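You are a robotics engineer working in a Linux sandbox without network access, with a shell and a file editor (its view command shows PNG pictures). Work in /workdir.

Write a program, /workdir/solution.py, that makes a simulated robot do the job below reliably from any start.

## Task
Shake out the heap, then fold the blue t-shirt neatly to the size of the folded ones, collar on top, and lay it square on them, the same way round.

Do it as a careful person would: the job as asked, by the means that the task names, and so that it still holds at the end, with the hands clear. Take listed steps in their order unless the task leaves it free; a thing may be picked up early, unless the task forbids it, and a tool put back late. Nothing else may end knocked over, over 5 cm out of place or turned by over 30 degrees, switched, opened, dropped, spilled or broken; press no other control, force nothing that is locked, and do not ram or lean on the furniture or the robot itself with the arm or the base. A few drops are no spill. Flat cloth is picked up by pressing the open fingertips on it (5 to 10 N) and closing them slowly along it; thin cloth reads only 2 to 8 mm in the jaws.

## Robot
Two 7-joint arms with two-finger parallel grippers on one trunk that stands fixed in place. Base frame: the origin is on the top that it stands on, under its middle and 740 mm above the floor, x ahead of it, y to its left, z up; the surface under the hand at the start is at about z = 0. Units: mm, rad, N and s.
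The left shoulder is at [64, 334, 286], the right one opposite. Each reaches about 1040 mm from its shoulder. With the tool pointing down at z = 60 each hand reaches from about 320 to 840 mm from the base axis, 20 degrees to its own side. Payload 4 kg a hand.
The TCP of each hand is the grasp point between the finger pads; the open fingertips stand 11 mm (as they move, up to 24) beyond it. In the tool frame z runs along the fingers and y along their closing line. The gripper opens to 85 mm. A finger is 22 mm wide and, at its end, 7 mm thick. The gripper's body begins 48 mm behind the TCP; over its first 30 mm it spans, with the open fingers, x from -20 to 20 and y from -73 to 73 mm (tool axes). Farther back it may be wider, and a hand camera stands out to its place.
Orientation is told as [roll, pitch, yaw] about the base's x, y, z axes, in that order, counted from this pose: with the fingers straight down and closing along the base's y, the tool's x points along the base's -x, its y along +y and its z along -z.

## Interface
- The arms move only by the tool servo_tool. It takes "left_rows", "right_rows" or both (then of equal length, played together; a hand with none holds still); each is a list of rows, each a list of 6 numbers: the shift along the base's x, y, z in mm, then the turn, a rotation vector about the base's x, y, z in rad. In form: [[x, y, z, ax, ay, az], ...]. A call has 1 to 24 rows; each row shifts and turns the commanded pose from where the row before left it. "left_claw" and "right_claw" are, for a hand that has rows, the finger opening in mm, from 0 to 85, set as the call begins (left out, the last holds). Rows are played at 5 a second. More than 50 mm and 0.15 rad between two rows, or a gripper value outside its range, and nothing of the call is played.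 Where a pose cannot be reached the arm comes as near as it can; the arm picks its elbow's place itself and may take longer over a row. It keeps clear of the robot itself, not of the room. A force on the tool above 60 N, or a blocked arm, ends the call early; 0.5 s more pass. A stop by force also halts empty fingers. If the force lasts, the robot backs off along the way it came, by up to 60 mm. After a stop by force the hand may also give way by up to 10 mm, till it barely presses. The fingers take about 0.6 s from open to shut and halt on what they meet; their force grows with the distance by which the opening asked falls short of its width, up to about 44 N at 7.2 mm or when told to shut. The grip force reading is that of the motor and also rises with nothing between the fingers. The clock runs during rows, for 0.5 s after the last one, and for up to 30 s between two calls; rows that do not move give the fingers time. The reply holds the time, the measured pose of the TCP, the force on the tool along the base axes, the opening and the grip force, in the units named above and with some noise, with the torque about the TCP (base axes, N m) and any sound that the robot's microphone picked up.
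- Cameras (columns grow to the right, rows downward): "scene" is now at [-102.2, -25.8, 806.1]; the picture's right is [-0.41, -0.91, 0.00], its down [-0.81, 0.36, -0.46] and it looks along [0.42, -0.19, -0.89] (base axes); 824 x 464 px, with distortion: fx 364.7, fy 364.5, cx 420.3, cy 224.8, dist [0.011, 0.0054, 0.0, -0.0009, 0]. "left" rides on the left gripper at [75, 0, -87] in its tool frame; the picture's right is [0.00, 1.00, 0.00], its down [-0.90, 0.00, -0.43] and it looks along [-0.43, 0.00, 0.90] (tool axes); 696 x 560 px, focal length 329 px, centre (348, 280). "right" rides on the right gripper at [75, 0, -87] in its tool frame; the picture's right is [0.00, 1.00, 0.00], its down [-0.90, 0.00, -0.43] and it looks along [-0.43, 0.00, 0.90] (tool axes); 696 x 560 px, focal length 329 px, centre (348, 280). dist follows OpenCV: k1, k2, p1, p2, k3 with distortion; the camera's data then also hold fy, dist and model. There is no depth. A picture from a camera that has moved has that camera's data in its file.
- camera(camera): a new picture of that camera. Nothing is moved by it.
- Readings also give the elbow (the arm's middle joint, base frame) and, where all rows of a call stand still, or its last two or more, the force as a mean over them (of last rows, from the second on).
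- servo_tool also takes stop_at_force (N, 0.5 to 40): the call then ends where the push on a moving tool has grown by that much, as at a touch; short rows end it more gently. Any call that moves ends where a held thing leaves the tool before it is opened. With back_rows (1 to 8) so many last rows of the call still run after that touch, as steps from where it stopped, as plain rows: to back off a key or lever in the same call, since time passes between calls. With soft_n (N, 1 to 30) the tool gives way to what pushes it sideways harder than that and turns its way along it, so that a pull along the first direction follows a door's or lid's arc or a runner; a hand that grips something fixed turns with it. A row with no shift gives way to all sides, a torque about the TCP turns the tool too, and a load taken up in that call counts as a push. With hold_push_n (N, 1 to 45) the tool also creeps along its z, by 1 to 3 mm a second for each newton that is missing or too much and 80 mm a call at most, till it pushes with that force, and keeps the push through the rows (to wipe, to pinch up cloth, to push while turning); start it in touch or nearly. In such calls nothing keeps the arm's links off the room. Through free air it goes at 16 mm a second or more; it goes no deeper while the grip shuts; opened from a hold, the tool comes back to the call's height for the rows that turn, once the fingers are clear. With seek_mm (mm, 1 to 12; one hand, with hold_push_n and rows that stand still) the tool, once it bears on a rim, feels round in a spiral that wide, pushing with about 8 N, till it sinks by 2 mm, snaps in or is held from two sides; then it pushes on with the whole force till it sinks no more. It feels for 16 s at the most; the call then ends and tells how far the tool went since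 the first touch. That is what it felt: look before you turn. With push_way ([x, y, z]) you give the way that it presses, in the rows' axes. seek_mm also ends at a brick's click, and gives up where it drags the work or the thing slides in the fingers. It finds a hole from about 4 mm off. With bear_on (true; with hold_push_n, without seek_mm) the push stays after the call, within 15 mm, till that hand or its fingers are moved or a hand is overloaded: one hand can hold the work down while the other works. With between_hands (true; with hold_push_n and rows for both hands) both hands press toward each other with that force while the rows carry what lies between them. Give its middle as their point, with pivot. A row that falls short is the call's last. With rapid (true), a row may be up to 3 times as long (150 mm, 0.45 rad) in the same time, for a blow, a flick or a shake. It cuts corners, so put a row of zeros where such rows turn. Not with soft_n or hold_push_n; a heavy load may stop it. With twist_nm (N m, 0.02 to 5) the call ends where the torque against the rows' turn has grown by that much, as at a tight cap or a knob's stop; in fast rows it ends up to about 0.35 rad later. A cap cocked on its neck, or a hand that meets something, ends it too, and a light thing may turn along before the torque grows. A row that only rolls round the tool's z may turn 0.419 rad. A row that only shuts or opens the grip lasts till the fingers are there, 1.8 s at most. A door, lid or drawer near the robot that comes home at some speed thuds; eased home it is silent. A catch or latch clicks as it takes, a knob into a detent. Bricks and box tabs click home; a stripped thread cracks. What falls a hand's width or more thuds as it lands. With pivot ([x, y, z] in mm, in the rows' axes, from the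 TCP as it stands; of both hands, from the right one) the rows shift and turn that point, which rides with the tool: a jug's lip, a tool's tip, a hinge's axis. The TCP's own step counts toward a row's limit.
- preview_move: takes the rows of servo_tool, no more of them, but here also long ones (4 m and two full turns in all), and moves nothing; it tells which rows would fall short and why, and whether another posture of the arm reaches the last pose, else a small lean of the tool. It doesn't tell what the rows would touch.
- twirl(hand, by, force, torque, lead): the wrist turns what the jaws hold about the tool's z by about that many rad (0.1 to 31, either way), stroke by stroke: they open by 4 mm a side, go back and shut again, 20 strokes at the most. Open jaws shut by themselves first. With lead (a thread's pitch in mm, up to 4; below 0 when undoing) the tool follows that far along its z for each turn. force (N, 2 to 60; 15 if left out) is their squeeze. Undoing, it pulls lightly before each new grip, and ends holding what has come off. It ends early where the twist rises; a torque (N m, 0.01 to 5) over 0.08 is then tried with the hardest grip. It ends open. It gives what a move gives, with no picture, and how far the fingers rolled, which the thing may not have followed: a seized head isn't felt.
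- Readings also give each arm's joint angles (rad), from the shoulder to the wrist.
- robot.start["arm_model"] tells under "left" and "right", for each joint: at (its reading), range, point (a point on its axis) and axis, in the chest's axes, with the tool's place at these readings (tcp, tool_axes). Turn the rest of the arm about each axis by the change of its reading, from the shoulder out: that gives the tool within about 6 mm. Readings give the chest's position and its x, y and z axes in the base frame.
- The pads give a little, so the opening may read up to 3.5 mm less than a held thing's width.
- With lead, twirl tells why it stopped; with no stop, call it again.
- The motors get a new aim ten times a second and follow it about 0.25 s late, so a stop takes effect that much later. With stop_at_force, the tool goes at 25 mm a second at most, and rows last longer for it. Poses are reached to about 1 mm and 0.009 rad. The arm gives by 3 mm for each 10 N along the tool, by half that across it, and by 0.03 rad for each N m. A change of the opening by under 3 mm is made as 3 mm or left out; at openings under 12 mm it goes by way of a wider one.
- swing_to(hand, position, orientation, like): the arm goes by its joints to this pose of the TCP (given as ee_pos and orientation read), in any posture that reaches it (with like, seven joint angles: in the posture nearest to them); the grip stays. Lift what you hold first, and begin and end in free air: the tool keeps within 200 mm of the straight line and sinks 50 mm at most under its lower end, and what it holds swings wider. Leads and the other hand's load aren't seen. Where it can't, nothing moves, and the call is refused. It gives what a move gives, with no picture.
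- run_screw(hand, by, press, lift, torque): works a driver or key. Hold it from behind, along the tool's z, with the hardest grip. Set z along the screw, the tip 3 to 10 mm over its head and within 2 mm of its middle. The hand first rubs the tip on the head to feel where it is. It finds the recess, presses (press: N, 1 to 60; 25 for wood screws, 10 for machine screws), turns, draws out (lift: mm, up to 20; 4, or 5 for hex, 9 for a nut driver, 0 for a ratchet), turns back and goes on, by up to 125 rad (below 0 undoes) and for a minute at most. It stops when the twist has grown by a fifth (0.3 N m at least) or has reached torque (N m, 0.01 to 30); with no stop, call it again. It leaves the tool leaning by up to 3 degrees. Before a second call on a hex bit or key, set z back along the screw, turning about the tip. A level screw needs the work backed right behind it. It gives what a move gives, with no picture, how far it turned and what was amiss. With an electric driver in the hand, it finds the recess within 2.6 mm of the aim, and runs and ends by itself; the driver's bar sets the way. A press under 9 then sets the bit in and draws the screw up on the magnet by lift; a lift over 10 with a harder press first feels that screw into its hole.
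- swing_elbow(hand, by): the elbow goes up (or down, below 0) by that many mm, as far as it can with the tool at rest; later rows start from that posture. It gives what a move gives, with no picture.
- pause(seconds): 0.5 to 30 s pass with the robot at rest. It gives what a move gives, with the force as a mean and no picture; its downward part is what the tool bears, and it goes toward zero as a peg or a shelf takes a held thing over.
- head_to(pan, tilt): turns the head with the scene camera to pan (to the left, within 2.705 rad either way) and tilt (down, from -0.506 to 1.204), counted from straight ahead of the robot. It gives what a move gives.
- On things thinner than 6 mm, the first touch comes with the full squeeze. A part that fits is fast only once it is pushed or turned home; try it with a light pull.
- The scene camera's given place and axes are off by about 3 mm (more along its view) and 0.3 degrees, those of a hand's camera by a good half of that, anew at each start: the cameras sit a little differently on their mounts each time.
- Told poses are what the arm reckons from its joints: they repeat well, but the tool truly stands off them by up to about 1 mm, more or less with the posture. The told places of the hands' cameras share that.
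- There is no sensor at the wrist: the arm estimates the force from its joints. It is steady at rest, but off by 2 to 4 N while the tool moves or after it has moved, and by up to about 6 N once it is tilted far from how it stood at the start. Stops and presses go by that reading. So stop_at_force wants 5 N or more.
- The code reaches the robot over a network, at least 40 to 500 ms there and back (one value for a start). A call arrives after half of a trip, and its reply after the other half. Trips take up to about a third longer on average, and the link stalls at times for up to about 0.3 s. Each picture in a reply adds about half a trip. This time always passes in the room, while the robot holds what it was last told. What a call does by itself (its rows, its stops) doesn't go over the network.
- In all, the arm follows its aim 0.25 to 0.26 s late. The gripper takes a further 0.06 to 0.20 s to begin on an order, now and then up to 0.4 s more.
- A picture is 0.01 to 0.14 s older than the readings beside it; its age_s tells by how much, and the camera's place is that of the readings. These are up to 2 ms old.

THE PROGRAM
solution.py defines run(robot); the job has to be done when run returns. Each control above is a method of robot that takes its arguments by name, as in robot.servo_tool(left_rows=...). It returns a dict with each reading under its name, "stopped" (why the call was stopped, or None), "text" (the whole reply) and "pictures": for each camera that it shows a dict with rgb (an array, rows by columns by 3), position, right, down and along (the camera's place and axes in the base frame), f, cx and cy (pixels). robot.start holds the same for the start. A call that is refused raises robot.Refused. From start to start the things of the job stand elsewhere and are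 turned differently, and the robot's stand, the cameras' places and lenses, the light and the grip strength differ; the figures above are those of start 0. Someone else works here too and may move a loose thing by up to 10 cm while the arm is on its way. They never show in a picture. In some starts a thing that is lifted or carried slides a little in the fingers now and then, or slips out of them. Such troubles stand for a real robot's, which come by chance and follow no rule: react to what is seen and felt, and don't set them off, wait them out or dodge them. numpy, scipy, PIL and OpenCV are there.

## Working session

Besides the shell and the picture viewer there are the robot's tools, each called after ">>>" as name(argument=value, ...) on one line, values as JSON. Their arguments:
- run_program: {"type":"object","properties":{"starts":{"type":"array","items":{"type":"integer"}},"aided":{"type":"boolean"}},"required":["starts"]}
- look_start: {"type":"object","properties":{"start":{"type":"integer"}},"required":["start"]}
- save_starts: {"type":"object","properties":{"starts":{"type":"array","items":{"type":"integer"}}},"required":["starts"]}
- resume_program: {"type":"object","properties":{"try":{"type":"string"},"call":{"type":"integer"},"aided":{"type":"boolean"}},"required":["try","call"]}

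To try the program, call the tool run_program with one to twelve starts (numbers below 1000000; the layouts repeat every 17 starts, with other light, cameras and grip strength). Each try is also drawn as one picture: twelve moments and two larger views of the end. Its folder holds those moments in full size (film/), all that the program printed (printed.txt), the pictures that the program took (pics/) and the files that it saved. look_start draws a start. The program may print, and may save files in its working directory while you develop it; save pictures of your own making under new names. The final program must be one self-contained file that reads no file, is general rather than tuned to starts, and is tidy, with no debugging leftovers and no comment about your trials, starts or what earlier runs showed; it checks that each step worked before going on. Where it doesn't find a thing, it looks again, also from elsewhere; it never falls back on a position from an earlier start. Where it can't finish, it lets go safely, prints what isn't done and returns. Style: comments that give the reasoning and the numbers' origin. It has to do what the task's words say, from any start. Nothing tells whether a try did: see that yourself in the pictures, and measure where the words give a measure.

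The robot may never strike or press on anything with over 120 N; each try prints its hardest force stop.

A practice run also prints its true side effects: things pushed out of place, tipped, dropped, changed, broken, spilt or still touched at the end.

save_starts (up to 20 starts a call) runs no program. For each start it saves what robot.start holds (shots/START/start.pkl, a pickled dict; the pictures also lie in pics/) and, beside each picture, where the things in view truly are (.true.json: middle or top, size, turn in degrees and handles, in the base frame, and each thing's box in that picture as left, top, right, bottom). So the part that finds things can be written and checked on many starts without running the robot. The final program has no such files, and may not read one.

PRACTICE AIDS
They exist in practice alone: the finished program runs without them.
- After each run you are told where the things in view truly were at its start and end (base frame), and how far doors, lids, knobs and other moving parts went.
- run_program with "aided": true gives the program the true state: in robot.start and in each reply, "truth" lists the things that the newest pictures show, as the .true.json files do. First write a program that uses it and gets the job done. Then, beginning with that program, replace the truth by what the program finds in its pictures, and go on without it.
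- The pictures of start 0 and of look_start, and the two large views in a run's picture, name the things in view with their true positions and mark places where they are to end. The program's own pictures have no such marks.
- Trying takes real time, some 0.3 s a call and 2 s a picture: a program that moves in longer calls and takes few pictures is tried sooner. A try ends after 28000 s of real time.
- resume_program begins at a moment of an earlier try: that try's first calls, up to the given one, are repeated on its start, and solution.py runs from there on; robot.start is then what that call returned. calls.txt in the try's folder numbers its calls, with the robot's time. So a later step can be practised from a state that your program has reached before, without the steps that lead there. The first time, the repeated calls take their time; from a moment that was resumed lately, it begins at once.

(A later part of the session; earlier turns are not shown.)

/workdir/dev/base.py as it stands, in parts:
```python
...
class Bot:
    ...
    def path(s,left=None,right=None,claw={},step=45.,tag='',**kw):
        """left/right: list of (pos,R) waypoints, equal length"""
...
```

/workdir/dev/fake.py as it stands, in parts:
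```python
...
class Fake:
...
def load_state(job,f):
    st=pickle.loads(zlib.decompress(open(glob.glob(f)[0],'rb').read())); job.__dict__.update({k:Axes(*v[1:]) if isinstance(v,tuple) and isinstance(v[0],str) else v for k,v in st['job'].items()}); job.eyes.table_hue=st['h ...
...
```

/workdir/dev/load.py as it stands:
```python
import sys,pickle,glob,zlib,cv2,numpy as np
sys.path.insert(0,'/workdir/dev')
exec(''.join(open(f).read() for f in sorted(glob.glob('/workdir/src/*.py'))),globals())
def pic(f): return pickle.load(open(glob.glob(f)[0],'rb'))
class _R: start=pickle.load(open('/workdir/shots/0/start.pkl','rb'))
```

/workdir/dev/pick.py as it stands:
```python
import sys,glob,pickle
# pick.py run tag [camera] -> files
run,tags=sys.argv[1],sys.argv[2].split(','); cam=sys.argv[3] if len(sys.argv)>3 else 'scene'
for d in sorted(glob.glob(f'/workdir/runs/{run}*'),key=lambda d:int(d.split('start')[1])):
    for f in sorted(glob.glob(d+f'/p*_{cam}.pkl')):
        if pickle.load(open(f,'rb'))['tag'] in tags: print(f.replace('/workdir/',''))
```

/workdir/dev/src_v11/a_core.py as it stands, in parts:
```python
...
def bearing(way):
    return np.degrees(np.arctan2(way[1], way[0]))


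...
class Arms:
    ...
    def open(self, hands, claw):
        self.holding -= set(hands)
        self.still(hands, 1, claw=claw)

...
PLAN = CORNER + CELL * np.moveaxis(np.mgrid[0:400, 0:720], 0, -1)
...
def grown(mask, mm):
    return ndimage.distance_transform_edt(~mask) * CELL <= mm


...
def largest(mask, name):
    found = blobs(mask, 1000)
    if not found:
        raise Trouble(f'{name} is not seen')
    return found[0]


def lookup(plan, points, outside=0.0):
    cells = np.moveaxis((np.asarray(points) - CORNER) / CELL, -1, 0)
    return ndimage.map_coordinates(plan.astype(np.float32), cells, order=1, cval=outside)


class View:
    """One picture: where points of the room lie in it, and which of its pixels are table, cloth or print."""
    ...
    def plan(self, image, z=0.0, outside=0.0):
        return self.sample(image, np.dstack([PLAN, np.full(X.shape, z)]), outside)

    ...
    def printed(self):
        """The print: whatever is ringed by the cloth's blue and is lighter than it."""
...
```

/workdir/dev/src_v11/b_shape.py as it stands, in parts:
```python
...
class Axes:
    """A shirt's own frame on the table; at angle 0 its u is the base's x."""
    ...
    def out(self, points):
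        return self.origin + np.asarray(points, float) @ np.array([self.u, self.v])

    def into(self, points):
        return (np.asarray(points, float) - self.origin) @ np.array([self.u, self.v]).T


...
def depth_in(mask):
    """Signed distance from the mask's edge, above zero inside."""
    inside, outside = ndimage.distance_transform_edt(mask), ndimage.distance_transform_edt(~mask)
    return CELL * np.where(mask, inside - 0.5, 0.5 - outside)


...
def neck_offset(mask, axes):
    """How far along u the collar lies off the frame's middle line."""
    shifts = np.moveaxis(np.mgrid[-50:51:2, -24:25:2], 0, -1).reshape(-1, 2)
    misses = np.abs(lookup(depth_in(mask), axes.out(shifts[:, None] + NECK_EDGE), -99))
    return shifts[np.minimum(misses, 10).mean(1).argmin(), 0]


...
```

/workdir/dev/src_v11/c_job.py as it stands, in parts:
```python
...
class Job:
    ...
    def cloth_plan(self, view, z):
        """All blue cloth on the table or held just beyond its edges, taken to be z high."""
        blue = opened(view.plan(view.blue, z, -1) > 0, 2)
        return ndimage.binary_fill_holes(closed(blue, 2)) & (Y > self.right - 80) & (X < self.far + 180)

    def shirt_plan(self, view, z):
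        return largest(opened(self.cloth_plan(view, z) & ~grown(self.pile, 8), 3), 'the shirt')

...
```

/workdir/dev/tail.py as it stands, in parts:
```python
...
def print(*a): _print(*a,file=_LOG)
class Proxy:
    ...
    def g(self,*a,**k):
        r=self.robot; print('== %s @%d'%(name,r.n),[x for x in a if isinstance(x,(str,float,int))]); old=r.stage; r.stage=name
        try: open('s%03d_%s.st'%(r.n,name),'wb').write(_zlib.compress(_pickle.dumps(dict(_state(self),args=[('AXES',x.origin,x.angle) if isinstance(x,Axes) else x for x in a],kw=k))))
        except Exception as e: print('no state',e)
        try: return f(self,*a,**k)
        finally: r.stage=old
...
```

View /tmp/a.png

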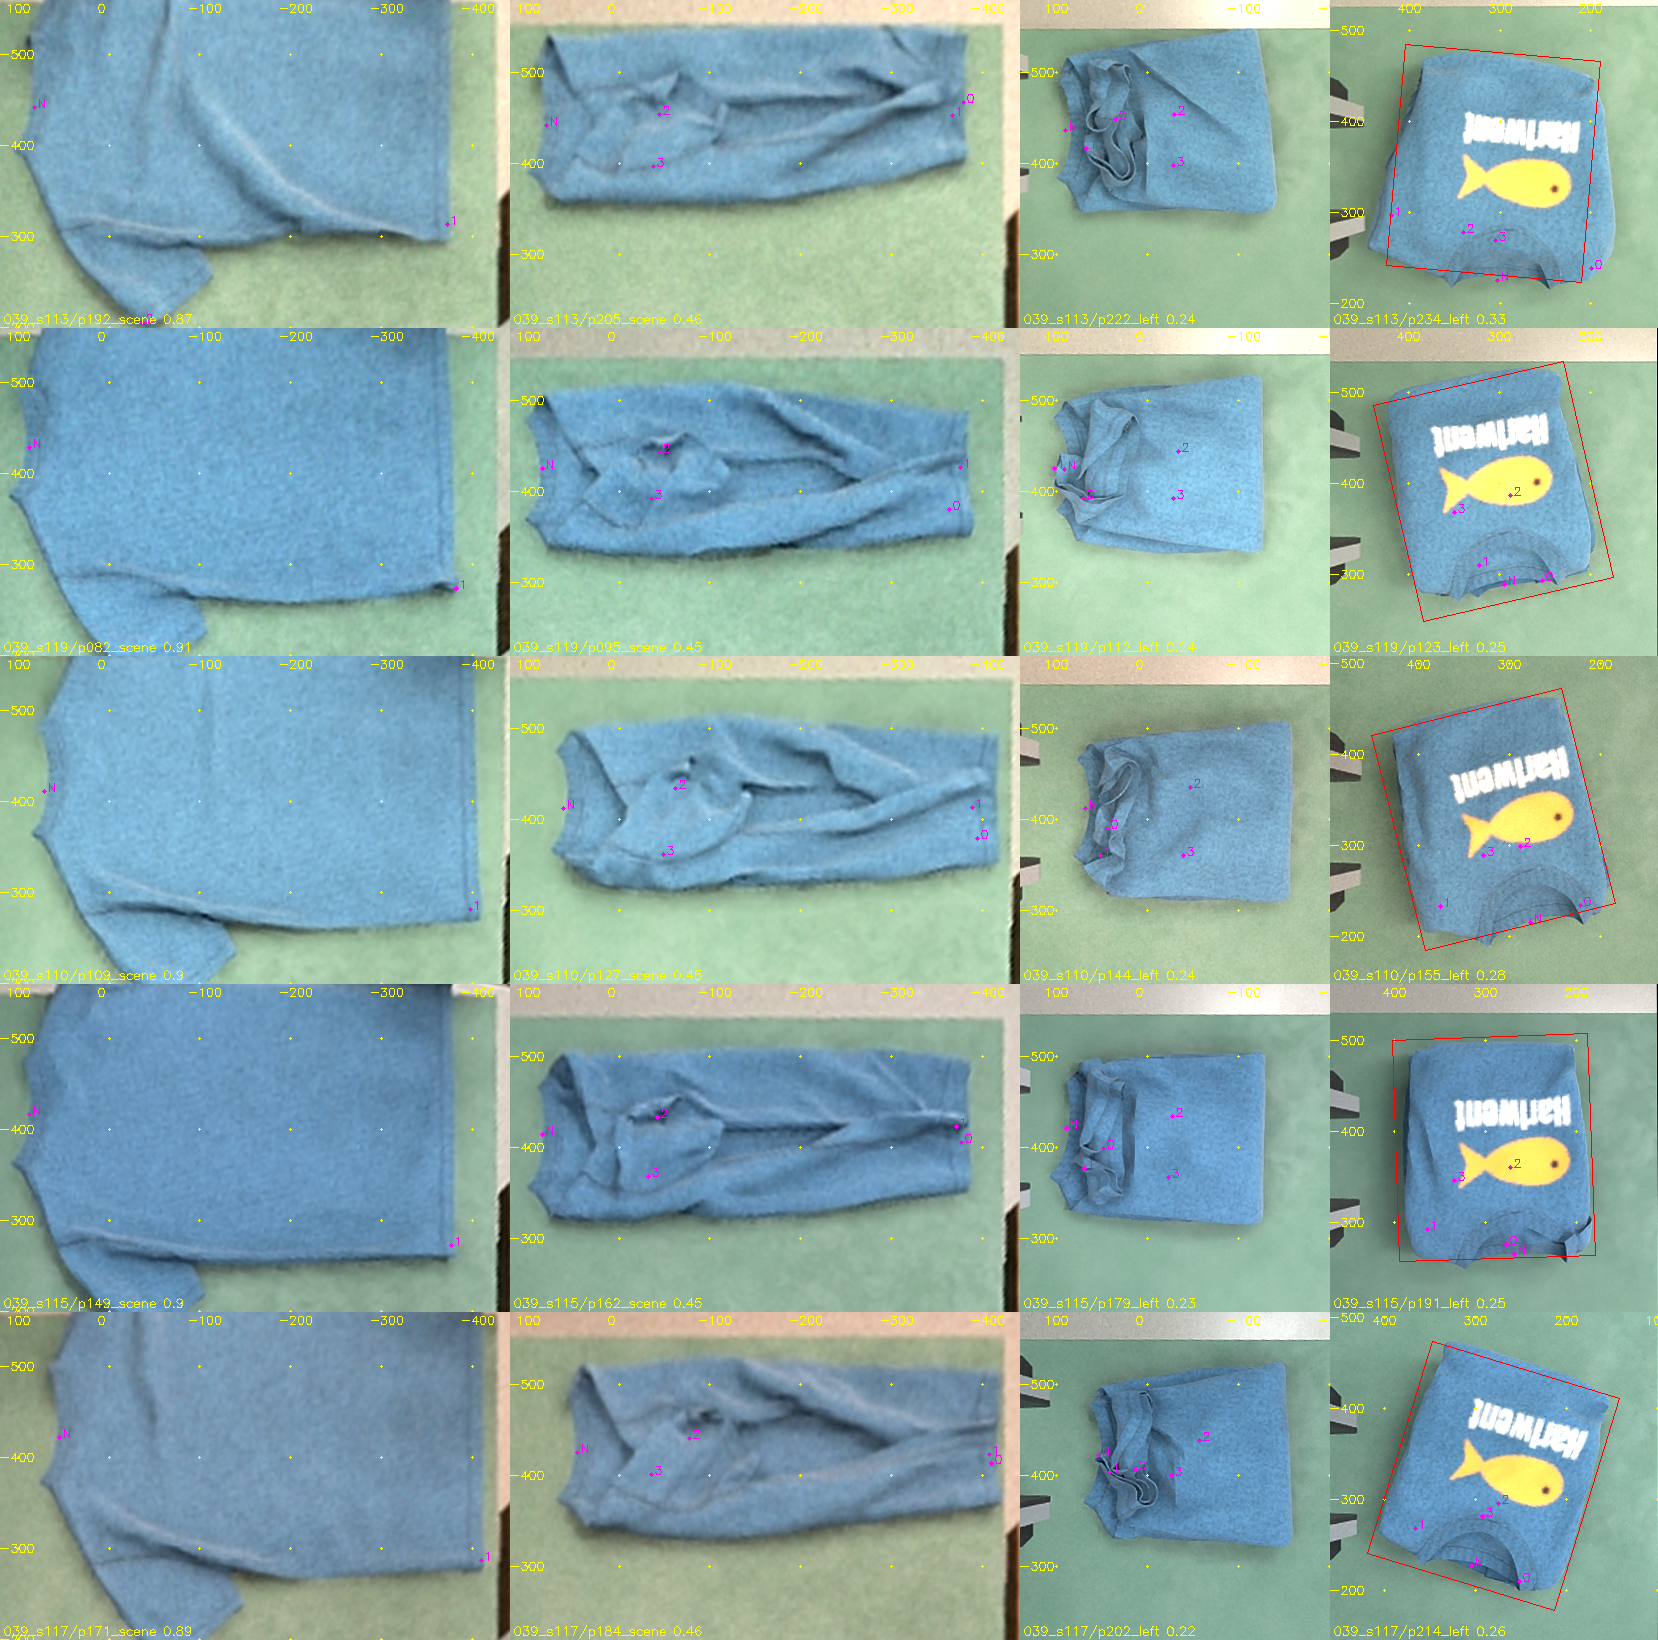

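```bash
cd /workdir && cat > dev/pred.py <<'EOF'
exec(open('dev/fake.py').read())
import re,sys,os,io,contextlib
rows=[]
for d in sorted(sum((glob.glob('runs/'+r+'*') for r in sys.argv[1:]),[])):
    for st in sorted(glob.glob(d+'/s*_stack.st')):
        if 'check' in st: continue
        n=int(os.path.basename(st)[1:4]); fs=sorted(glob.glob(d+'/p*_left.pkl')); num=lambda f:int(os.path.basename(f)[1:4])
        before=[f for f in fs if num(f)<=n and pic(f)['tag']=='take_folded'][-1]; after=[f for f in fs if num(f)>n][:1]
        if not after or pic(after[0])['tag']!='check_stack': continue
        job=Job(Fake()); s=load_state(job,st); g=job.goal; axes=Axes(*s['args'][0][1:])
        l,r=s['aim']['left'][0][:2],s['aim']['right'][0][:2]; G=Axes((l+r)/2,np.radians(bearing(r-l)))
        pb,pa=pic(before),pic(after[0]); nb=G.into(pb['truth']['neck'][:2]); na=g.into(pa['truth']['neck'][:2])
        vb=View(pb,job.eyes.table_hue['left']); shirt=job.shirt_plan(vb,12); u,v=G.into(PLAN[shirt]).T
        top=Axes(G.out([0,v.min()]),G.angle); seen=neck_offset(shirt,top)
        band=u[(v>v.min()+40)&(v<v.min()+90)]
        va=View(pa,job.eyes.table_hue['left']); t=largest(job.cloth_plan(va,job.height+12)&grown(job.pile,120),'x'); pr=(va.plan(va.printed(),job.height+32)>0.5)&t
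        off=g.into(PLAN[pr].mean(0))-job.print_at; U,V=g.into(PLAN[t]).T
        print(d[5:].ljust(13),'slant %5.1f'%np.degrees(G.angle-axes.angle),'neck before',nb,'seen %d'%seen,'band %.0f'%((band.min()+band.max())/2),'vmin %.0f vmax %.0f'%(v.min(),v.max()),'| after',na,'z %d'%pa['truth']['neck'][2],'print',off,'V %.0f %.0f'%(V.min(),V.max()-job.length),'W %.0f'%np.ptp(U),'gx %.0f a %.0f'%(g.origin[0],np.degrees(g.angle)-90))
        rows.append([d[5:8]=='037',nb[0],nb[1],seen,(band.min()+band.max())/2,v.min(),na[0],na[1],off[0],off[1],g.origin[0],np.degrees(g.angle)-90,V.max()-job.length,v.max()])
R=np.array(rows); np.save('/tmp/pred.npy',R)
for name,x,y in(('neck u',1,6),('seen',3,6),('band',4,6),('angle',11,6),('print',8,6),('neck v',2,7),('vmin',5,7),('gx',10,7)):
    p=np.polyfit(R[:,x],R[:,y],1); print(name,np.round(p,2).tolist(),'resid %.1f of %.1f'%(np.std(R[:,y]-np.polyval(p,R[:,x])),R[:,y].std()))
EOF
python3 dev/pred.py 037 038 039 2>&1 | cut -c1-220
```

```text
037_start85   slant  -2.7 neck before [  -9.9 -201.8] seen 4 band -0 vmin -215 vmax 16 | after [18.2  1.2] z 41 print [ -8.1 -28. ] V 0 10 W 215 gx 263 a 8
037_start86   slant  -3.9 neck before [   5.2 -213.7] seen 18 band -5 vmin -226 vmax 16 | after [7.4 0.6] z 34 print [-10.2 -32.9] V -6 5 W 215 gx 229 a 8
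037_start88   slant  -2.6 neck before [   4.9 -201.1] seen 10 band 9 vmin -215 vmax 18 | after [23. -1.] z 34 print [  2.6 -23.6] V -14 4 W 230 gx 152 a -0
037_start90   slant  -2.8 neck before [ -29.1 -207.9] seen -26 band 0 vmin -216 vmax 16 | after [45.3  0.8] z 20 print [ 25. -25.] V -3 11 W 217 gx 261 a 10
037_start93   slant   2.7 neck before [   4.2 -212.6] seen 10 band 4 vmin -223 vmax 16 | after [10.6 -3.3] z 34 print [  7.6 -28.6] V -8 5 W 222 gx 207 a 11
037_start95   slant  -5.7 neck before [ -29.8 -213. ] seen -26 band -5 vmin -226 vmax 17 | after [17.3 -5.9] z 31 print [  0.6 -30.3] V -19 1 W 227 gx 212 a 2
038_start100  slant   2.4 neck before [ -20.7 -211. ] seen -8 band -2 vmin -223 vmax 17 | after [30.7 -4. ] z 38 print [ 13.2 -24.3] V -10 8 W 248 gx 207 a -18
038_start101  slant  -0.1 neck before [  -5.9 -201.6] seen -16 band 0 vmin -215 vmax 15 | after [22.4 16.4] z 43 print [  4.6 -18.5] V 1 9 W 210 gx 210 a -10
038_start102  slant  -2.1 neck before [  -8.2 -200.9] seen -8 band -6 vmin -213 vmax 16 | after [7.1 8.6] z 40 print [ -5.4 -22. ] V -5 7 W 230 gx 258 a 9
038_start103  slant  -5.9 neck before [ -15.7 -208.6] seen -24 band -5 vmin -218 vmax 19 | after [11.2  0.8] z 43 print [ -8.  -17.4] V -10 11 W 256 gx 232 a 7
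038_start104  slant  -3.5 neck before [  -8.1 -204.8] seen 0 band 4 vmin -219 vmax 15 | after [ 7.6 11.6] z 44 print [  0.6 -17.6] V 0 13 W 228 gx 264 a -6
038_start105  slant  -4.3 neck before [  -0.7 -210.4] seen 4 band 3 vmin -222 vmax 19 | after [8. 8.] z 43 print [ -5.1 -23.4] V 2 14 W 224 gx 154 a -0
038_start106  slant  -1.5 neck before [ -10.5 -206.6] seen -6 band -2 vmin -221 vmax 17 | after [15.3  8.7] z 43 print [  4.7 -20.8] V -2 8 W 221 gx 210 a -6
038_start107  slant   1.3 neck before [   1.1 -207.4] seen 8 band -0 vmin -218 vmax 18 | after [ 10.6 -12.1] z 28 print [  4.9 -25.1] V -16 11 W 231 gx 258 a 11
038_start108  slant  -8.5 neck before [ -13.3 -212.2] seen -18 band 0 vmin -224 vmax 19 | after [0.5 0.8] z 43 print [-17.4 -16. ] V -5 12 W 243 gx 202 a -17
038_start97   slant  -4.6 neck before [ -25.7 -213.7] seen -28 band -7 vmin -223 vmax 19 | after [18.2 -1.6] z 40 print [  2.1 -18. ] V -8 10 W 220 gx 227 a 2
038_start98   slant  -2.3 neck before [ -15.9 -202.5] seen -30 band -2 vmin -216 vmax 16 | after [22. 15.] z 44 print [ 9.7 -8.1] V 2 8 W 236 gx 256 a -0
039_start109  slant  -5.9 neck before [  -2.  -195.1] seen 4 band -7 vmin -210 vmax 16 | after [-7.1 26.6] z 54 print [-2.2  3.2] V 15 16 W 237 gx 217 a -13
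039_start109  slant   1.7 neck before [  -3.8 -205.2] seen 2 band 0 vmin -222 vmax 17 | after [ 4.9 13. ] z 43 print [ -1.4 -18.7] V 4 13 W 215 gx 223 a -11
039_start110  slant  -1.4 neck before [   0.7 -211.2] seen 6 band -6 vmin -220 vmax 15 | after [-21.3   5.8] z 41 print [-21.6 -13.7] V -10 13 W 218 gx 206 a 10
039_start112  slant  -4.1 neck before [  -8.7 -207. ] seen -6 band -4 vmin -220 vmax 15 | after [4.2 6.2] z 42 print [-11.  -27.1] V -7 5 W 223 gx 209 a 2
039_start113  slant   3.2 neck before [  12.2 -208.7] seen 18 band 7 vmin -223 vmax 16 | after [-14.   -1.6] z 32 print [-17.7 -21.3] V -12 7 W 271 gx 228 a -6
039_start114  slant  -7.1 neck before [ -15.7 -215. ] seen -18 band -7 vmin -221 vmax 14 | after [ 2.8 17.5] z 43 print [-11.8  -6.7] V 6 12 W 220 gx 228 a 2
039_start115  slant  -3.9 neck before [   4.6 -202.9] seen 14 band -3 vmin -216 vmax 13 | after [-25.  11.] z 45 print [-16.2 -18.4] V -4 6 W 208 gx 254 a -0
039_start116  slant  -1.1 neck before [  -7.3 -218.9] seen -10 band -9 vmin -228 vmax 16 | after [-2. -4.] z 30 print [ -3.9 -25.7] V -10 4 W 218 gx 212 a -0
039_start117  slant   1.1 neck before [   8.3 -194.9] seen 20 band 4 vmin -211 vmax 14 | after [-7.9 23. ] z 43 print [-11.7  -0.1] V 8 16 W 213 gx 208 a -18
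039_start118  slant  -1.7 neck before [  -0.2 -199.3] seen -6 band 1 vmin -211 vmax 18 | after [-5.3 10.2] z 42 print [-22.1  -5. ] V -4 10 W 214 gx 207 a -10
039_start119  slant   1.6 neck before [  -3.5 -204. ] seen 0 band -3 vmin -215 vmax 13 | after [ 1.7 26.6] z 43 print [-1.5  5. ] V 18 21 W 214 gx 263 a 9
039_start119  slant  -0.9 neck before [ -10.  -202.9] seen -4 band -7 vmin -214 vmax 15 | after [ 6.1 22. ] z 43 print [-0.7  3. ] V 12 26 W 214 gx 276 a 11
039_start120  slant  -4.6 neck before [  -6.9 -205.5] seen -2 band -3 vmin -221 vmax 17 | after [ 7.1 14. ] z 43 print [ -7.8 -17.7] V 3 8 W 219 gx 229 a 8
neck u [-0.88, 1.14] resid 11.1 of 14.4
seen [-0.55, 5.17] resid 12.2 of 14.4
band [0.38, 7.99] resid 14.3 of 14.4
angle [0.19, 7.33] resid 14.3 of 14.4
print [1.16, 11.49] resid 7.9 of 14.4
neck v [1.05, 224.56] resid 7.8 of 9.9
vmin [1.26, 282.41] resid 7.9 of 9.9
gx [0.06, -7.27] resid 9.7 of 9.9
```

```bash
cd /workdir && cat > dev/pred2.py <<'EOF'
exec(open('dev/fake.py').read())
import re,sys,os,io,contextlib
rows=[]
def slant(mask,g):
    p=g.into(PLAN[mask]); p=p-p.mean(0); c=p.T@p/len(p)
    return 0.5*np.arctan2(2*c[0,1],c[0,0]-c[1,1]),np.sqrt(np.linalg.eigvalsh(c))
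for d in sorted(sum((glob.glob('runs/'+r+'*') for r in sys.argv[1:]),[])):
    for st in sorted(glob.glob(d+'/s*_check_stack.st')):
        n=int(os.path.basename(st)[1:4]); fs=sorted(glob.glob(d+'/p*_left.pkl')); num=lambda f:int(os.path.basename(f)[1:4])
        before=[f for f in fs if num(f)<=n and pic(f)['tag']=='measure_pile'][-1]; after=[f for f in fs if num(f)>n][0]
        job=Job(Fake()); s=load_state(job,st); g=job.goal
        pb,pa=pic(before),pic(after); na=g.into(pa['truth']['neck'][:2])
        vb=View(pb,job.eyes.table_hue['left']); p0=(vb.plan(vb.printed(),job.height)>0.5)&(depth_in(job.pile)>10)
        va=View(pa,job.eyes.table_hue['left']); t=largest(job.cloth_plan(va,job.height+12)&grown(job.pile,120),'x'); pr=(va.plan(va.printed(),job.height+32)>0.5)&t
        off=g.into(PLAN[pr].mean(0))-job.print_at
        a0,e0=slant(p0,g); a1,e1=slant(pr,g)
        pts=g.into(PLAN[p0])[::7]-job.print_at; c=g.into(PLAN[pr].mean(0))
        def score(a): return lookup(pr,g.out(c+pts@np.array([[np.cos(a),np.sin(a)],[-np.sin(a),np.cos(a)]]))).mean()
        best=max(np.radians(np.arange(-25,25.1,1)),key=score)
        print(d[5:].ljust(13),'neck',na,'off',off,'moment %.1f %.1f'%(np.degrees(a0),np.degrees(a1)),e0,e1,'match %.0f %.2f'%(np.degrees(best),score(best)))
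        rows.append([na[0],off[0],a1-a0,best,1])
R=np.array(rows)
for cols in([1,4],[1,2,4],[1,3,4]):
    p=np.linalg.lstsq(R[:,cols],R[:,0],rcond=None)[0]; print(cols,np.round(p,2).tolist(),'resid %.1f'%np.std(R[:,0]-R[:,cols]@p))
EOF
python3 dev/pred2.py 037 038 039 2>&1 | cut -c1-220
```

```text
037_start85   neck [18.2  1.2] off [ -8.1 -28. ] moment 9.1 4.5 [29.  33.8] [28.7 33.9] match 4 0.89
037_start86   neck [7.4 0.6] off [-10.2 -32.9] moment 8.4 1.0 [29.1 33.7] [27.6 33.6] match -1 0.87
037_start88   neck [23. -1.] off [  2.6 -23.6] moment 14.2 14.1 [28.8 33.7] [28.7 33.7] match 6 0.93
037_start90   neck [45.3  0.8] off [ 25. -25.] moment 9.6 21.5 [28.9 33.6] [28.3 33.7] match 5 0.91
037_start93   neck [10.6 -3.3] off [  7.6 -28.6] moment 11.3 0.9 [29.1 33.8] [28.2 33.7] match 2 0.89
037_start95   neck [17.3 -5.9] off [  0.6 -30.3] moment 9.0 2.1 [28.8 33.8] [27.7 33.7] match 4 0.90
038_start100  neck [30.7 -4. ] off [ 13.2 -24.3] moment 14.5 -0.0 [28.5 33.4] [27.6 32.4] match 3 0.85
038_start101  neck [22.4 16.4] off [  4.6 -18.5] moment 11.8 12.5 [29.  33.6] [27.8 33.8] match 6 0.89
038_start102  neck [7.1 8.6] off [ -5.4 -22. ] moment 11.6 5.2 [28.7 33.5] [28.1 33.3] match 5 0.89
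038_start103  neck [11.2  0.8] off [ -8.  -17.4] moment 9.7 6.1 [28.9 33.4] [28.  33.6] match 5 0.89
038_start104  neck [ 7.6 11.6] off [  0.6 -17.6] moment 10.8 9.5 [28.9 33.8] [28.4 34. ] match 2 0.91
038_start105  neck [8. 8.] off [ -5.1 -23.4] moment 14.2 -0.1 [28.9 33.8] [28.6 35. ] match 2 0.89
038_start106  neck [15.3  8.7] off [  4.7 -20.8] moment 10.9 10.8 [29.1 33.4] [27.7 33.3] match 3 0.87
038_start107  neck [ 10.6 -12.1] off [  4.9 -25.1] moment 10.4 1.5 [28.9 33.7] [28.3 34.1] match 1 0.93
038_start108  neck [0.5 0.8] off [-17.4 -16. ] moment 13.4 4.8 [29.  33.8] [26.9 33.9] match 3 0.85
038_start97   neck [18.2 -1.6] off [  2.1 -18. ] moment 8.1 -4.9 [28.9 33.7] [27.2 32.2] match 0 0.82
038_start98   neck [22. 15.] off [ 9.7 -8.1] moment 8.6 10.3 [28.8 33.6] [27.2 33.9] match 9 0.87
039_start109  neck [-7.1 26.6] off [-2.2  3.2] moment 11.8 2.0 [28.9 33.6] [26.4 33. ] match 1 0.78
039_start109  neck [ 4.9 13. ] off [ -1.4 -18.7] moment 14.3 -0.3 [28.9 33.6] [27.4 33.7] match 2 0.83
039_start110  neck [-21.3   5.8] off [-21.6 -13.7] moment 8.5 -7.1 [28.9 33.5] [27.8 33.7] match 0 0.89
039_start112  neck [4.2 6.2] off [-11.  -27.1] moment 7.4 1.6 [29.3 34. ] [28.6 34.4] match 2 0.92
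039_start113  neck [-14.   -1.6] off [-17.7 -21.3] moment 10.5 2.1 [28.8 33.8] [28.1 33.8] match 2 0.90
039_start114  neck [ 2.8 17.5] off [-11.8  -6.7] moment 9.8 0.8 [29.2 34. ] [27.9 33.8] match 0 0.89
039_start115  neck [-25.  11.] off [-16.2 -18.4] moment 10.4 2.4 [28.8 33.5] [28.4 33.7] match -1 0.93
039_start116  neck [-2. -4.] off [ -3.9 -25.7] moment 13.5 4.7 [28.7 33.4] [27.4 34.2] match -1 0.89
039_start117  neck [-7.9 23. ] off [-11.7  -0.1] moment 12.4 0.8 [28.7 33.6] [28.3 33.7] match 1 0.90
039_start118  neck [-5.3 10.2] off [-22.1  -5. ] moment 9.1 -7.1 [29.1 33.8] [28.2 32.2] match 3 0.83
039_start119  neck [ 1.7 26.6] off [-1.5  5. ] moment 10.2 7.5 [28.9 33.9] [28.2 34. ] match 5 0.89
039_start119  neck [ 6.1 22. ] off [-0.7  3. ] moment 9.3 4.6 [29.  33.9] [28.3 34.1] match 2 0.93
039_start120  neck [ 7.1 14. ] off [ -7.8 -17.7] moment 10.3 7.6 [29.  33.6] [28.3 33.6] match 3 0.91
[1, 4] [1.16, 11.49] resid 7.9
[1, 2, 4] [1.05, 20.72, 13.54] resid 7.7
[1, 3, 4] [1.0, 97.6, 6.48] resid 7.1
```

```bash
cd /workdir && ls && wc -l src/*.py && cat src/a_core.py
```

```text
dev
pics
runs
shots
solution.py
src
start0
  420 src/a_core.py
  160 src/b_shape.py
  651 src/c_job.py
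 1231 total
"""Shakes out a heaped t-shirt, folds it to the size of the folded ones and lays it square on their pile.

1. Survey. The table's edges and the pile's place, turn, size and height are measured in pictures.
2. Shaking out. The shirt is hung up, shaken and passed from hand to hand by its lowest tip. What hangs
   lowest is a corner, and what hangs lowest from a corner is the opposite one.
3. Laying flat. Laid down along that diagonal, the shirt shows a free sleeve. Held by this sleeve and the
   hem corner below it, it is drawn flat over the table, and turned over until it lies on its front.
4. Folding. Both sides go to the middle, then the hem goes up to the collar.
5. Stacking. Lifted by its fold, the package hangs and is laid down backward, which brings the collar on top.

Each step is checked by the jaws' opening or in a picture. If one has not worked, the shirt is put down
and the job begins again from wherever it then lies. Lengths are in mm, in the base frame unless a
comment names another; the table's top is z = 0.
"""
import cv2
import numpy as np
from scipy import ndimage, optimize
from scipy.spatial.transform import Rotation


class Trouble(Exception):
    """A step did not work; the shirt has to be put down and looked at again."""


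# An outline that is nothing like a shirt's can also leave a measurement without any points to work on.
FAULTS = (Trouble, ValueError, IndexError, cv2.error)


# ---------------------------------------------------------------------------------------------- The arms
# A pose is (place of the fingertips, tool axes as a matrix's columns); the hand's camera is on the tool's +x.

HANDS = ('left', 'right')
OTHER = {'left': 'right', 'right': 'left'}
SIDE = {'left': 1.0, 'right': -1.0}
UP = np.array([0.0, 0.0, 1.0])
LEVEL_TOOL = np.diag([-1.0, 1.0, -1.0])             # the tool's axes at orientation [0, 0, 0]
TIP = 24.0                                          # closing fingertips stand this far beyond the TCP
HAND_CAMERA = np.array([75.0, 0.0, -87.0 - TIP])    # from the fingertips, in the tool's axes
ELBOW_UP = [-0.5, 0.5, -0.5, 1.5, -0.3, 1.3, 1.6]   # elbow high, and no joint near an end of its range
EMPTY = 0.6                                         # cloth keeps the jaws 2 mm apart or more; empty they read 0


def unit(v):
    v = np.asarray(v, float)
    return v / np.linalg.norm(v)


def at(xy, z):
    return np.array([xy[0], xy[1], z], float)


def heading(angle):
    return np.array([np.cos(angle), np.sin(angle)])


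def bearing(way):
    return np.degrees(np.arctan2(way[1], way[0]))


def frame(fingers, camera):
    """Tool axes with the fingers along one direction and the camera on the side of another."""
    z = unit(fingers)
    x = unit(np.asarray(camera, float) - z * np.dot(camera, z))
    return np.stack([x, np.cross(z, x), z], 1)


def downward(azimuth, tilt=0.0):
    """Fingers down, camera on the side of azimuth, wrist leaning away from that side by tilt (degrees)."""
    side = at(heading(np.radians(azimuth)), 0)
    return frame(np.sin(np.radians(tilt)) * side - np.cos(np.radians(tilt)) * UP, side)


def inward(hand, tilt, ahead=0.0):
    """Camera toward the other arm; the wrist leans outward by tilt and away from the robot by ahead (degrees)."""
    lean = np.tan(np.radians([ahead, SIDE[hand] * tilt]))
    return frame(-at(lean, 1), [0, -SIDE[hand], 0])


def between(a, b):
    """The shift and the rotation vector that lead from one pose to another."""
    return np.r_[b[0] - a[0], Rotation.from_matrix(b[1] @ a[1].T).as_rotvec()]


def tcp(pose):
    return pose[0] - TIP * pose[1][:, 2], pose[1]


def subdivide(paths, step, turn=0.13):
    """Cuts the hands' paths into equally many rows. A pose without axes keeps those of the one before."""
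    lines = {hand: path[:1] for hand, path in paths.items()}
    for poses in list(zip(*paths.values()))[1:]:
        legs = {}
        for hand, (p, r) in zip(paths, poses):
            legs[hand] = between(lines[hand][-1], (np.asarray(p, float), lines[hand][-1][1] if r is None else r))
        count = max(max(np.linalg.norm(d[:3]) / step, np.linalg.norm(d[3:]) / turn) for d in legs.values())
        count = max(1, int(np.ceil(count)))
        for hand, leg in legs.items():
            p, r = lines[hand][-1]
            lines[hand] += [(p + k * leg[:3], Rotation.from_rotvec(k * leg[3:]).as_matrix() @ r)
                            for k in np.arange(1, count + 1) / count]
    return lines


def lean_table():
    """Leans of the tool toward all sides, the smallest first. Held cloth hardly minds how the hand leans."""
    angle, around = np.meshgrid(np.radians(np.arange(0, 80, 1.5)), np.radians(np.arange(0, 360, 15)), indexing='ij')
    vectors = angle[..., None] * np.dstack([np.cos(around), np.sin(around), 0 * around])
    return Rotation.from_rotvec(vectors.reshape(-1, 3)).as_matrix()


LEANS = lean_table()


class Arms:
    """Moves both hands along paths of poses and keeps track of which of them hold cloth."""

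    def __init__(self, robot):
        self.robot = robot
        self.last = robot.start
        self.aim = {h: self.pose(h) for h in HANDS}
        self.holding = set()
        # The second, fourth and sixth joints are the shoulder, the elbow and the wrist.
        model = robot.start['arm_model']
        self.shoulder = {h: np.add(model[h]['point'][1], robot.start['chest position']) for h in HANDS}
        chain = model['left']['point'][1::2] + [model['left']['tcp']]
        self.links = np.linalg.norm(np.diff(chain, axis=0), axis=1) + [0, 0, TIP]

    def pose(self, hand):
        turn = Rotation.from_euler('xyz', self.last[hand + '_orientation']).as_matrix() @ LEVEL_TOOL
        return self.last[hand + '_ee_pos'] + TIP * turn[:, 2], turn

    def place(self, hand):
        return self.pose(hand)[0]

    def has_cloth(self, hand):
        return self.last[hand + '_opening'] > EMPTY

    def check_hold(self):
        empty = {hand for hand in self.holding if not self.has_cloth(hand)}
        self.holding -= empty
        if empty:
            raise Trouble(f'the cloth left the {" and the ".join(empty)} hand')

    def reachable(self, hand, place, turns):
        """The first of these orientations in which the arm gets to the place with its elbow up."""
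        upper, fore, tool = self.links
        fingers = turns[:, :, 2]
        line = place - tool * fingers - self.shoulder[hand]
        reach = np.linalg.norm(line, axis=1, keepdims=True)
        along = line / reach
        up = UP - along * along[:, 2:]
        up /= np.linalg.norm(up, axis=1, keepdims=True)
        part = (reach ** 2 + upper ** 2 - fore ** 2) / (2 * reach)
        forearm = (line - part * along - np.sqrt(np.maximum(upper ** 2 - part ** 2, 0)) * up) / fore
        # The elbow's range keeps the wrist 270 to 720 from the shoulder, and the wrist bends by 2.04 rad.
        fits = (reach[:, 0] > 295) & (reach[:, 0] < 705) & ((forearm * fingers).sum(1) > np.cos(1.88))
        if not fits.any():
            raise Trouble(f"{place.round()} is out of the {hand} arm's reach")
        return turns[np.argmax(fits)]

    def commanded(self, hand):
        """The pose that rows count from: the last aim, unless the hand has ended somewhere else."""
        (p, r), (q, s) = self.pose(hand), self.aim[hand]
        near = np.linalg.norm(p - q) < 5 and Rotation.from_matrix(r @ s.T).magnitude() < 0.03
        return (q, s) if near else (p, r)

    def move(self, paths, claw=None, step=45.0, slack=15.0):
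        """Plays the hands' paths together, leaning each tool as far as its arm's reach demands."""
        poses = subdivide({h: [self.commanded(h)] + path for h, path in paths.items()}, step)
        poses = {h: line[:1] + [(p, self.reachable(h, p, r @ LEANS)) for p, r in line[1:]]
                 for h, line in poses.items()}
        # A row may hold 50 mm of the TCP's way and 0.15 rad; a call 24 rows.
        poses = subdivide(poses, step + 1, 0.148)
        claws = {} if claw is None else {hand + '_claw': claw for hand in paths}
        for first in range(0, len(next(iter(poses.values()))) - 1, 24):
            parts = {h: line[first:first + 25] for h, line in poses.items()}
            rows = {h + '_rows': [between(tcp(a), tcp(b)).tolist() for a, b in zip(part, part[1:])]
                    for h, part in parts.items()}
            self.last = self.robot.servo_tool(**rows, **claws)
            self.aim.update({h: part[-1] for h, part in parts.items()})
            if self.last['stopped']:
                raise Trouble(f'a move was stopped: {self.last["stopped"]}')
            self.check_hold()
            for hand in paths:
                if np.linalg.norm(self.place(hand) - self.aim[hand][0]) > slack:
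                    raise Trouble(f'the {hand} hand fell short of {self.aim[hand][0].round()}')

    def go(self, hand, place, turn=None, **options):
        self.move({hand: [(place, turn)]}, **options)

    def swing(self, hand, place, turn):
        """Goes by the joints, which also undoes any awkward posture that the arm has drifted into."""
        turn = self.reachable(hand, place, turn @ LEANS)
        angles = Rotation.from_matrix(turn @ LEVEL_TOOL).as_euler('xyz')
        try:
            self.last = self.robot.swing_to(hand=hand, position=tcp((place, turn))[0].tolist(),
                                            orientation=angles.tolist(), like=ELBOW_UP)
            self.aim[hand] = (np.asarray(place, float), turn)
        except self.robot.Refused:
            self.go(hand, place, turn)

    def still(self, hands, count, claw=None, **options):
        options.update({hand + '_rows': [[0.0] * 6] * count for hand in hands})
        if claw is not None:
            options.update({hand + '_claw': claw for hand in hands})
        self.last = self.robot.servo_tool(**options)

    def close(self, hand):
        """Shuts the jaws and says whether there is cloth in them."""
        self.still([hand], 1, claw=0)
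        if self.has_cloth(hand):
            self.holding.add(hand)
        return hand in self.holding

    def open(self, hands, claw):
        self.holding -= set(hands)
        self.still(hands, 1, claw=claw)

    def let_go(self, hands, claw=28):
        """Opens a little only and backs out along the fingers, so that they do not spread or drag the cloth."""
        self.open(hands, claw)
        self.move({h: [(self.place(h) - 30 * self.pose(h)[1][:, 2], None), (self.place(h) + 130 * UP, None)]
                   for h in hands})

    def upright(self, hand, spot, azimuth, lean):
        """Tool axes near this azimuth and lean (degrees) that keep both fingertips level, so that both press."""
        options = sorted(((yaw, tilt) for yaw in range(-90, 91, 15) for tilt in range(-45, 46, 3)),
                         key=lambda o: abs(o[0]) + abs(o[1] - lean))
        turns = np.array([downward(azimuth + yaw, tilt) for yaw, tilt in options])
        return self.reachable(hand, at(spot, 3), turns)

    def pinch(self, spots, middle, lean=9, floor=0):
        """Takes flat cloth that lies floor mm high; spots holds each hand's place and its camera's azimuth.

        The fingertips press with 6 to 10 N and close along the cloth. A narrow opening gathers little of it;
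        a hand that comes up empty tries wider, harder and nearer to middle.
        """
        places = [p for p, _ in spots.values()]
        if len(places) == 2 and np.linalg.norm(places[0] - places[1]) < 100:
            raise Trouble('the hands would come too near each other')
        for claw, push in ((32, 6), (40, 8), (48, 10)):
            turns = {h: self.upright(h, p, azimuth, lean) for h, (p, azimuth) in spots.items()}
            # A leaning finger touches with its edge, 11 mm from its middle. The rows shorten toward the touch.
            low = {h: floor + 3 + 11 * abs(turn[2, 0]) for h, turn in turns.items()}
            self.move({h: [(at(p, low[h] + z), turns[h]) for z in (80, 32, 14, 0)] for h, (p, _) in spots.items()},
                      claw=claw)
            self.still(spots, 3, hold_push_n=push, push_way=[0, 0, -1])
            self.still(spots, 3, claw=0, hold_push_n=push, push_way=[0, 0, -1])
            self.holding |= {h for h in spots if self.last[h + '_opening'] > 1.5}
            spots = {h: (p + 7 * unit(middle - p), azimuth) for h, (p, azimuth) in spots.items()
                     if h not in self.holding}
            if not spots:
                return
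            self.open(spots, claw)
            self.move({h: [(self.place(h) + 60 * UP, None)] for h in spots})
        raise Trouble('the cloth could not be pinched')

    def shake(self, mm):
        """Jerks the held cloth down and up twice. The rows of zeros keep the turns from being cut."""
        rows = [[0, 0, k * mm, 0, 0, 0] for k in (-1, 0, 1, 0, -1, 0, 1, 0)]
        self.last = self.robot.servo_tool(rapid=True, **{hand + '_rows': rows for hand in self.holding})
        self.check_hold()


# ---------------------------------------------------------------------------------------------- The cameras
# A plan is a picture redrawn as if seen from straight above, on a grid that covers the whole table.

CELL = 2.0
CORNER = np.array([-60.0, -640.0])
PLAN = CORNER + CELL * np.moveaxis(np.mgrid[0:400, 0:720], 0, -1)
X, Y = PLAN[..., 0], PLAN[..., 1]

# A hue is (log green/red, log blue/green). Shade does not alter it, and a camera's colour cast shifts all
# hues alike, so the step from the green table's hue to the blue cloth's is the same in any light.
SHIRT_STEP = np.array([0.18, 0.355])


def disc(radius):
    return cv2.getStructuringElement(cv2.MORPH_ELLIPSE, (2 * radius + 1, 2 * radius + 1))


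def opened(mask, radius):
    return cv2.morphologyEx(mask.astype(np.uint8), cv2.MORPH_OPEN, disc(radius)) > 0


def closed(mask, radius):
    return cv2.morphologyEx(mask.astype(np.uint8), cv2.MORPH_CLOSE, disc(radius)) > 0


def grown(mask, mm):
    return ndimage.distance_transform_edt(~mask) * CELL <= mm


def blobs(mask, least):
    """The mask's connected parts of at least so many cells, the largest first."""
    labels, _ = ndimage.label(mask)
    sizes = np.bincount(labels.ravel())[1:]
    return [labels == k + 1 for k in np.argsort(-sizes) if sizes[k] >= least]


def largest(mask, name):
    found = blobs(mask, 1000)
    if not found:
        raise Trouble(f'{name} is not seen')
    return found[0]


def lookup(plan, points, outside=0.0):
    cells = np.moveaxis((np.asarray(points) - CORNER) / CELL, -1, 0)
    return ndimage.map_coordinates(plan.astype(np.float32), cells, order=1, cval=outside)


class View:
    """One picture: where points of the room lie in it, and which of its pixels are table, cloth or print."""

    def __init__(self, picture, table_hue=None, shift=(0, 0)):
        self.picture = picture
        self.origin = picture['position'] + at(shift, 0)
        self.axes = np.array([picture['right'], picture['down'], picture['along']], float)
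        # The blur and the offset keep the grain of dark pixels out of the hue.
        light = np.log(cv2.GaussianBlur(picture['rgb'].astype(np.float32), (0, 0), 1.0) + 4)
        self.light = light.mean(2)
        self.clipped = light > np.log(250)
        self.hue = np.stack([light[..., 1] - light[..., 0], light[..., 2] - light[..., 1]], -1)
        if table_hue is not None:
            self.classify(table_hue)

    def classify(self, table_hue):
        """Sets blue, which is above zero on the cloth, and the mask of the table."""
        green, blue = np.moveaxis(self.hue - table_hue.astype(np.float32), -1, 0)
        # The cloth's edge is half way along the step. Greys are less green than the table, so they drop out.
        self.blue = np.minimum(green + blue - SHIRT_STEP.sum() / 2, np.minimum(green + 0.04, blue - 0.1) * 2)
        # Where a channel is overexposed, only the lack of red still tells the cloth.
        glare = self.hue.sum(2) - max(table_hue.sum(), 0) - 0.15
        self.blue = np.where(self.clipped[..., 1] | self.clipped[..., 2], glare, self.blue)
        self.table = (np.abs(green) < 0.11) & (np.abs(blue) < 0.12)

    def pixels(self, points):
        """Column, row and depth of points, by OpenCV's lens model."""
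        p = self.picture
        x, y, depth = np.moveaxis((points - self.origin) @ self.axes.T, -1, 0)
        x, y = x / np.maximum(depth, 1.0), y / np.maximum(depth, 1.0)
        if p.get('dist') is not None:
            k1, k2, p1, p2, k3 = p['dist']
            r = np.minimum(x * x + y * y, 4.0)
            x, y = x * k + 2 * p1 * x * y + p2 * (r + 2 * x * x), y * k + p1 * (r + 2 * y * y) + 2 * p2 * x * y
        u = np.where(depth > 1, p['cx'] + p['f'] * x, -1e4)
        return u, p['cy'] + p.get('fy', p['f']) * y, depth

    def sample(self, image, points, outside):
        u, v, _ = self.pixels(points)
        return ndimage.map_coordinates(image.astype(np.float32), [v, u], order=1, cval=outside)

    def plan(self, image, z=0.0, outside=0.0):
        return self.sample(image, np.dstack([PLAN, np.full(X.shape, z)]), outside)

    def off(self, mask, points):
        """By how many mm each point misses the mask, across the line of sight."""
        gap = self.sample(ndimage.distance_transform_edt(~mask), points, 1e3)
        return gap * self.pixels(points)[2] / self.picture['f']

    def table_top(self):
        return largest(opened(self.plan(self.table) > 0.5, 3), 'the table')

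    def cloth(self):
        return ndimage.binary_fill_holes(closed(opened(self.blue > 0, 1), 2))

    def hanging(self):
        """The cloth that comes into the picture from above."""
        cloth = self.cloth()
        top = np.zeros_like(cloth)
        top[:3] = cloth[:3]
        return ndimage.binary_propagation(top, mask=cloth)

    def printed(self):
        """The print: whatever is ringed by the cloth's blue and is lighter than it."""
        cloth = self.cloth()
        if not cloth.any():
            return cloth
        lighter = (self.light > np.median(self.light[cloth]) + 0.15) | self.clipped[..., 0]
        return cloth & (self.blue < -0.05) & lighter


class Eyes:
    """The three cameras, with the table's hue in each and the error of its given place."""

    def __init__(self, robot):
        self.robot = robot
        self.table_hue = {}
        self.shift = {}
        self.head = None

    def look(self, camera):
        picture = self.robot.camera(camera=camera)['pictures'][camera]
        return View(picture, self.table_hue.get(camera), self.shift.get(camera, (0, 0)))

    def scene(self, pan, tilt):
        if self.head != (pan, tilt):
            self.robot.head_to(pan=pan, tilt=tilt)
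            self.head = (pan, tilt)
        return self.look('scene')

    def calibrate(self, camera, view, table):
        """Takes the table's hue from a part of the plan that is mostly table."""
        u, v, _ = view.pixels(np.c_[PLAN[table], np.zeros(table.sum())])
        rows, columns = view.light.shape
        # A hand's own fingers stand in the lower part of its pictures.
        free = rows if camera == 'scene' else 0.55 * rows
        seen = (u >= 0) & (u < columns) & (v >= 0) & (v < free)
        pixels = v[seen].astype(int), u[seen].astype(int)
        hues, sound = view.hue[pixels], ~view.clipped[pixels].any(1)
        hues = hues[sound] if sound.mean() > 0.5 else hues[hues[:, 0] > -hues[:, 1] - 0.2]
        hue = np.median(hues, 0)
        for _ in range(3):
            hue = np.median(hues[np.abs(hues - hue).max(1) < 0.12], 0)
        self.table_hue[camera] = hue
        view.classify(hue)
```

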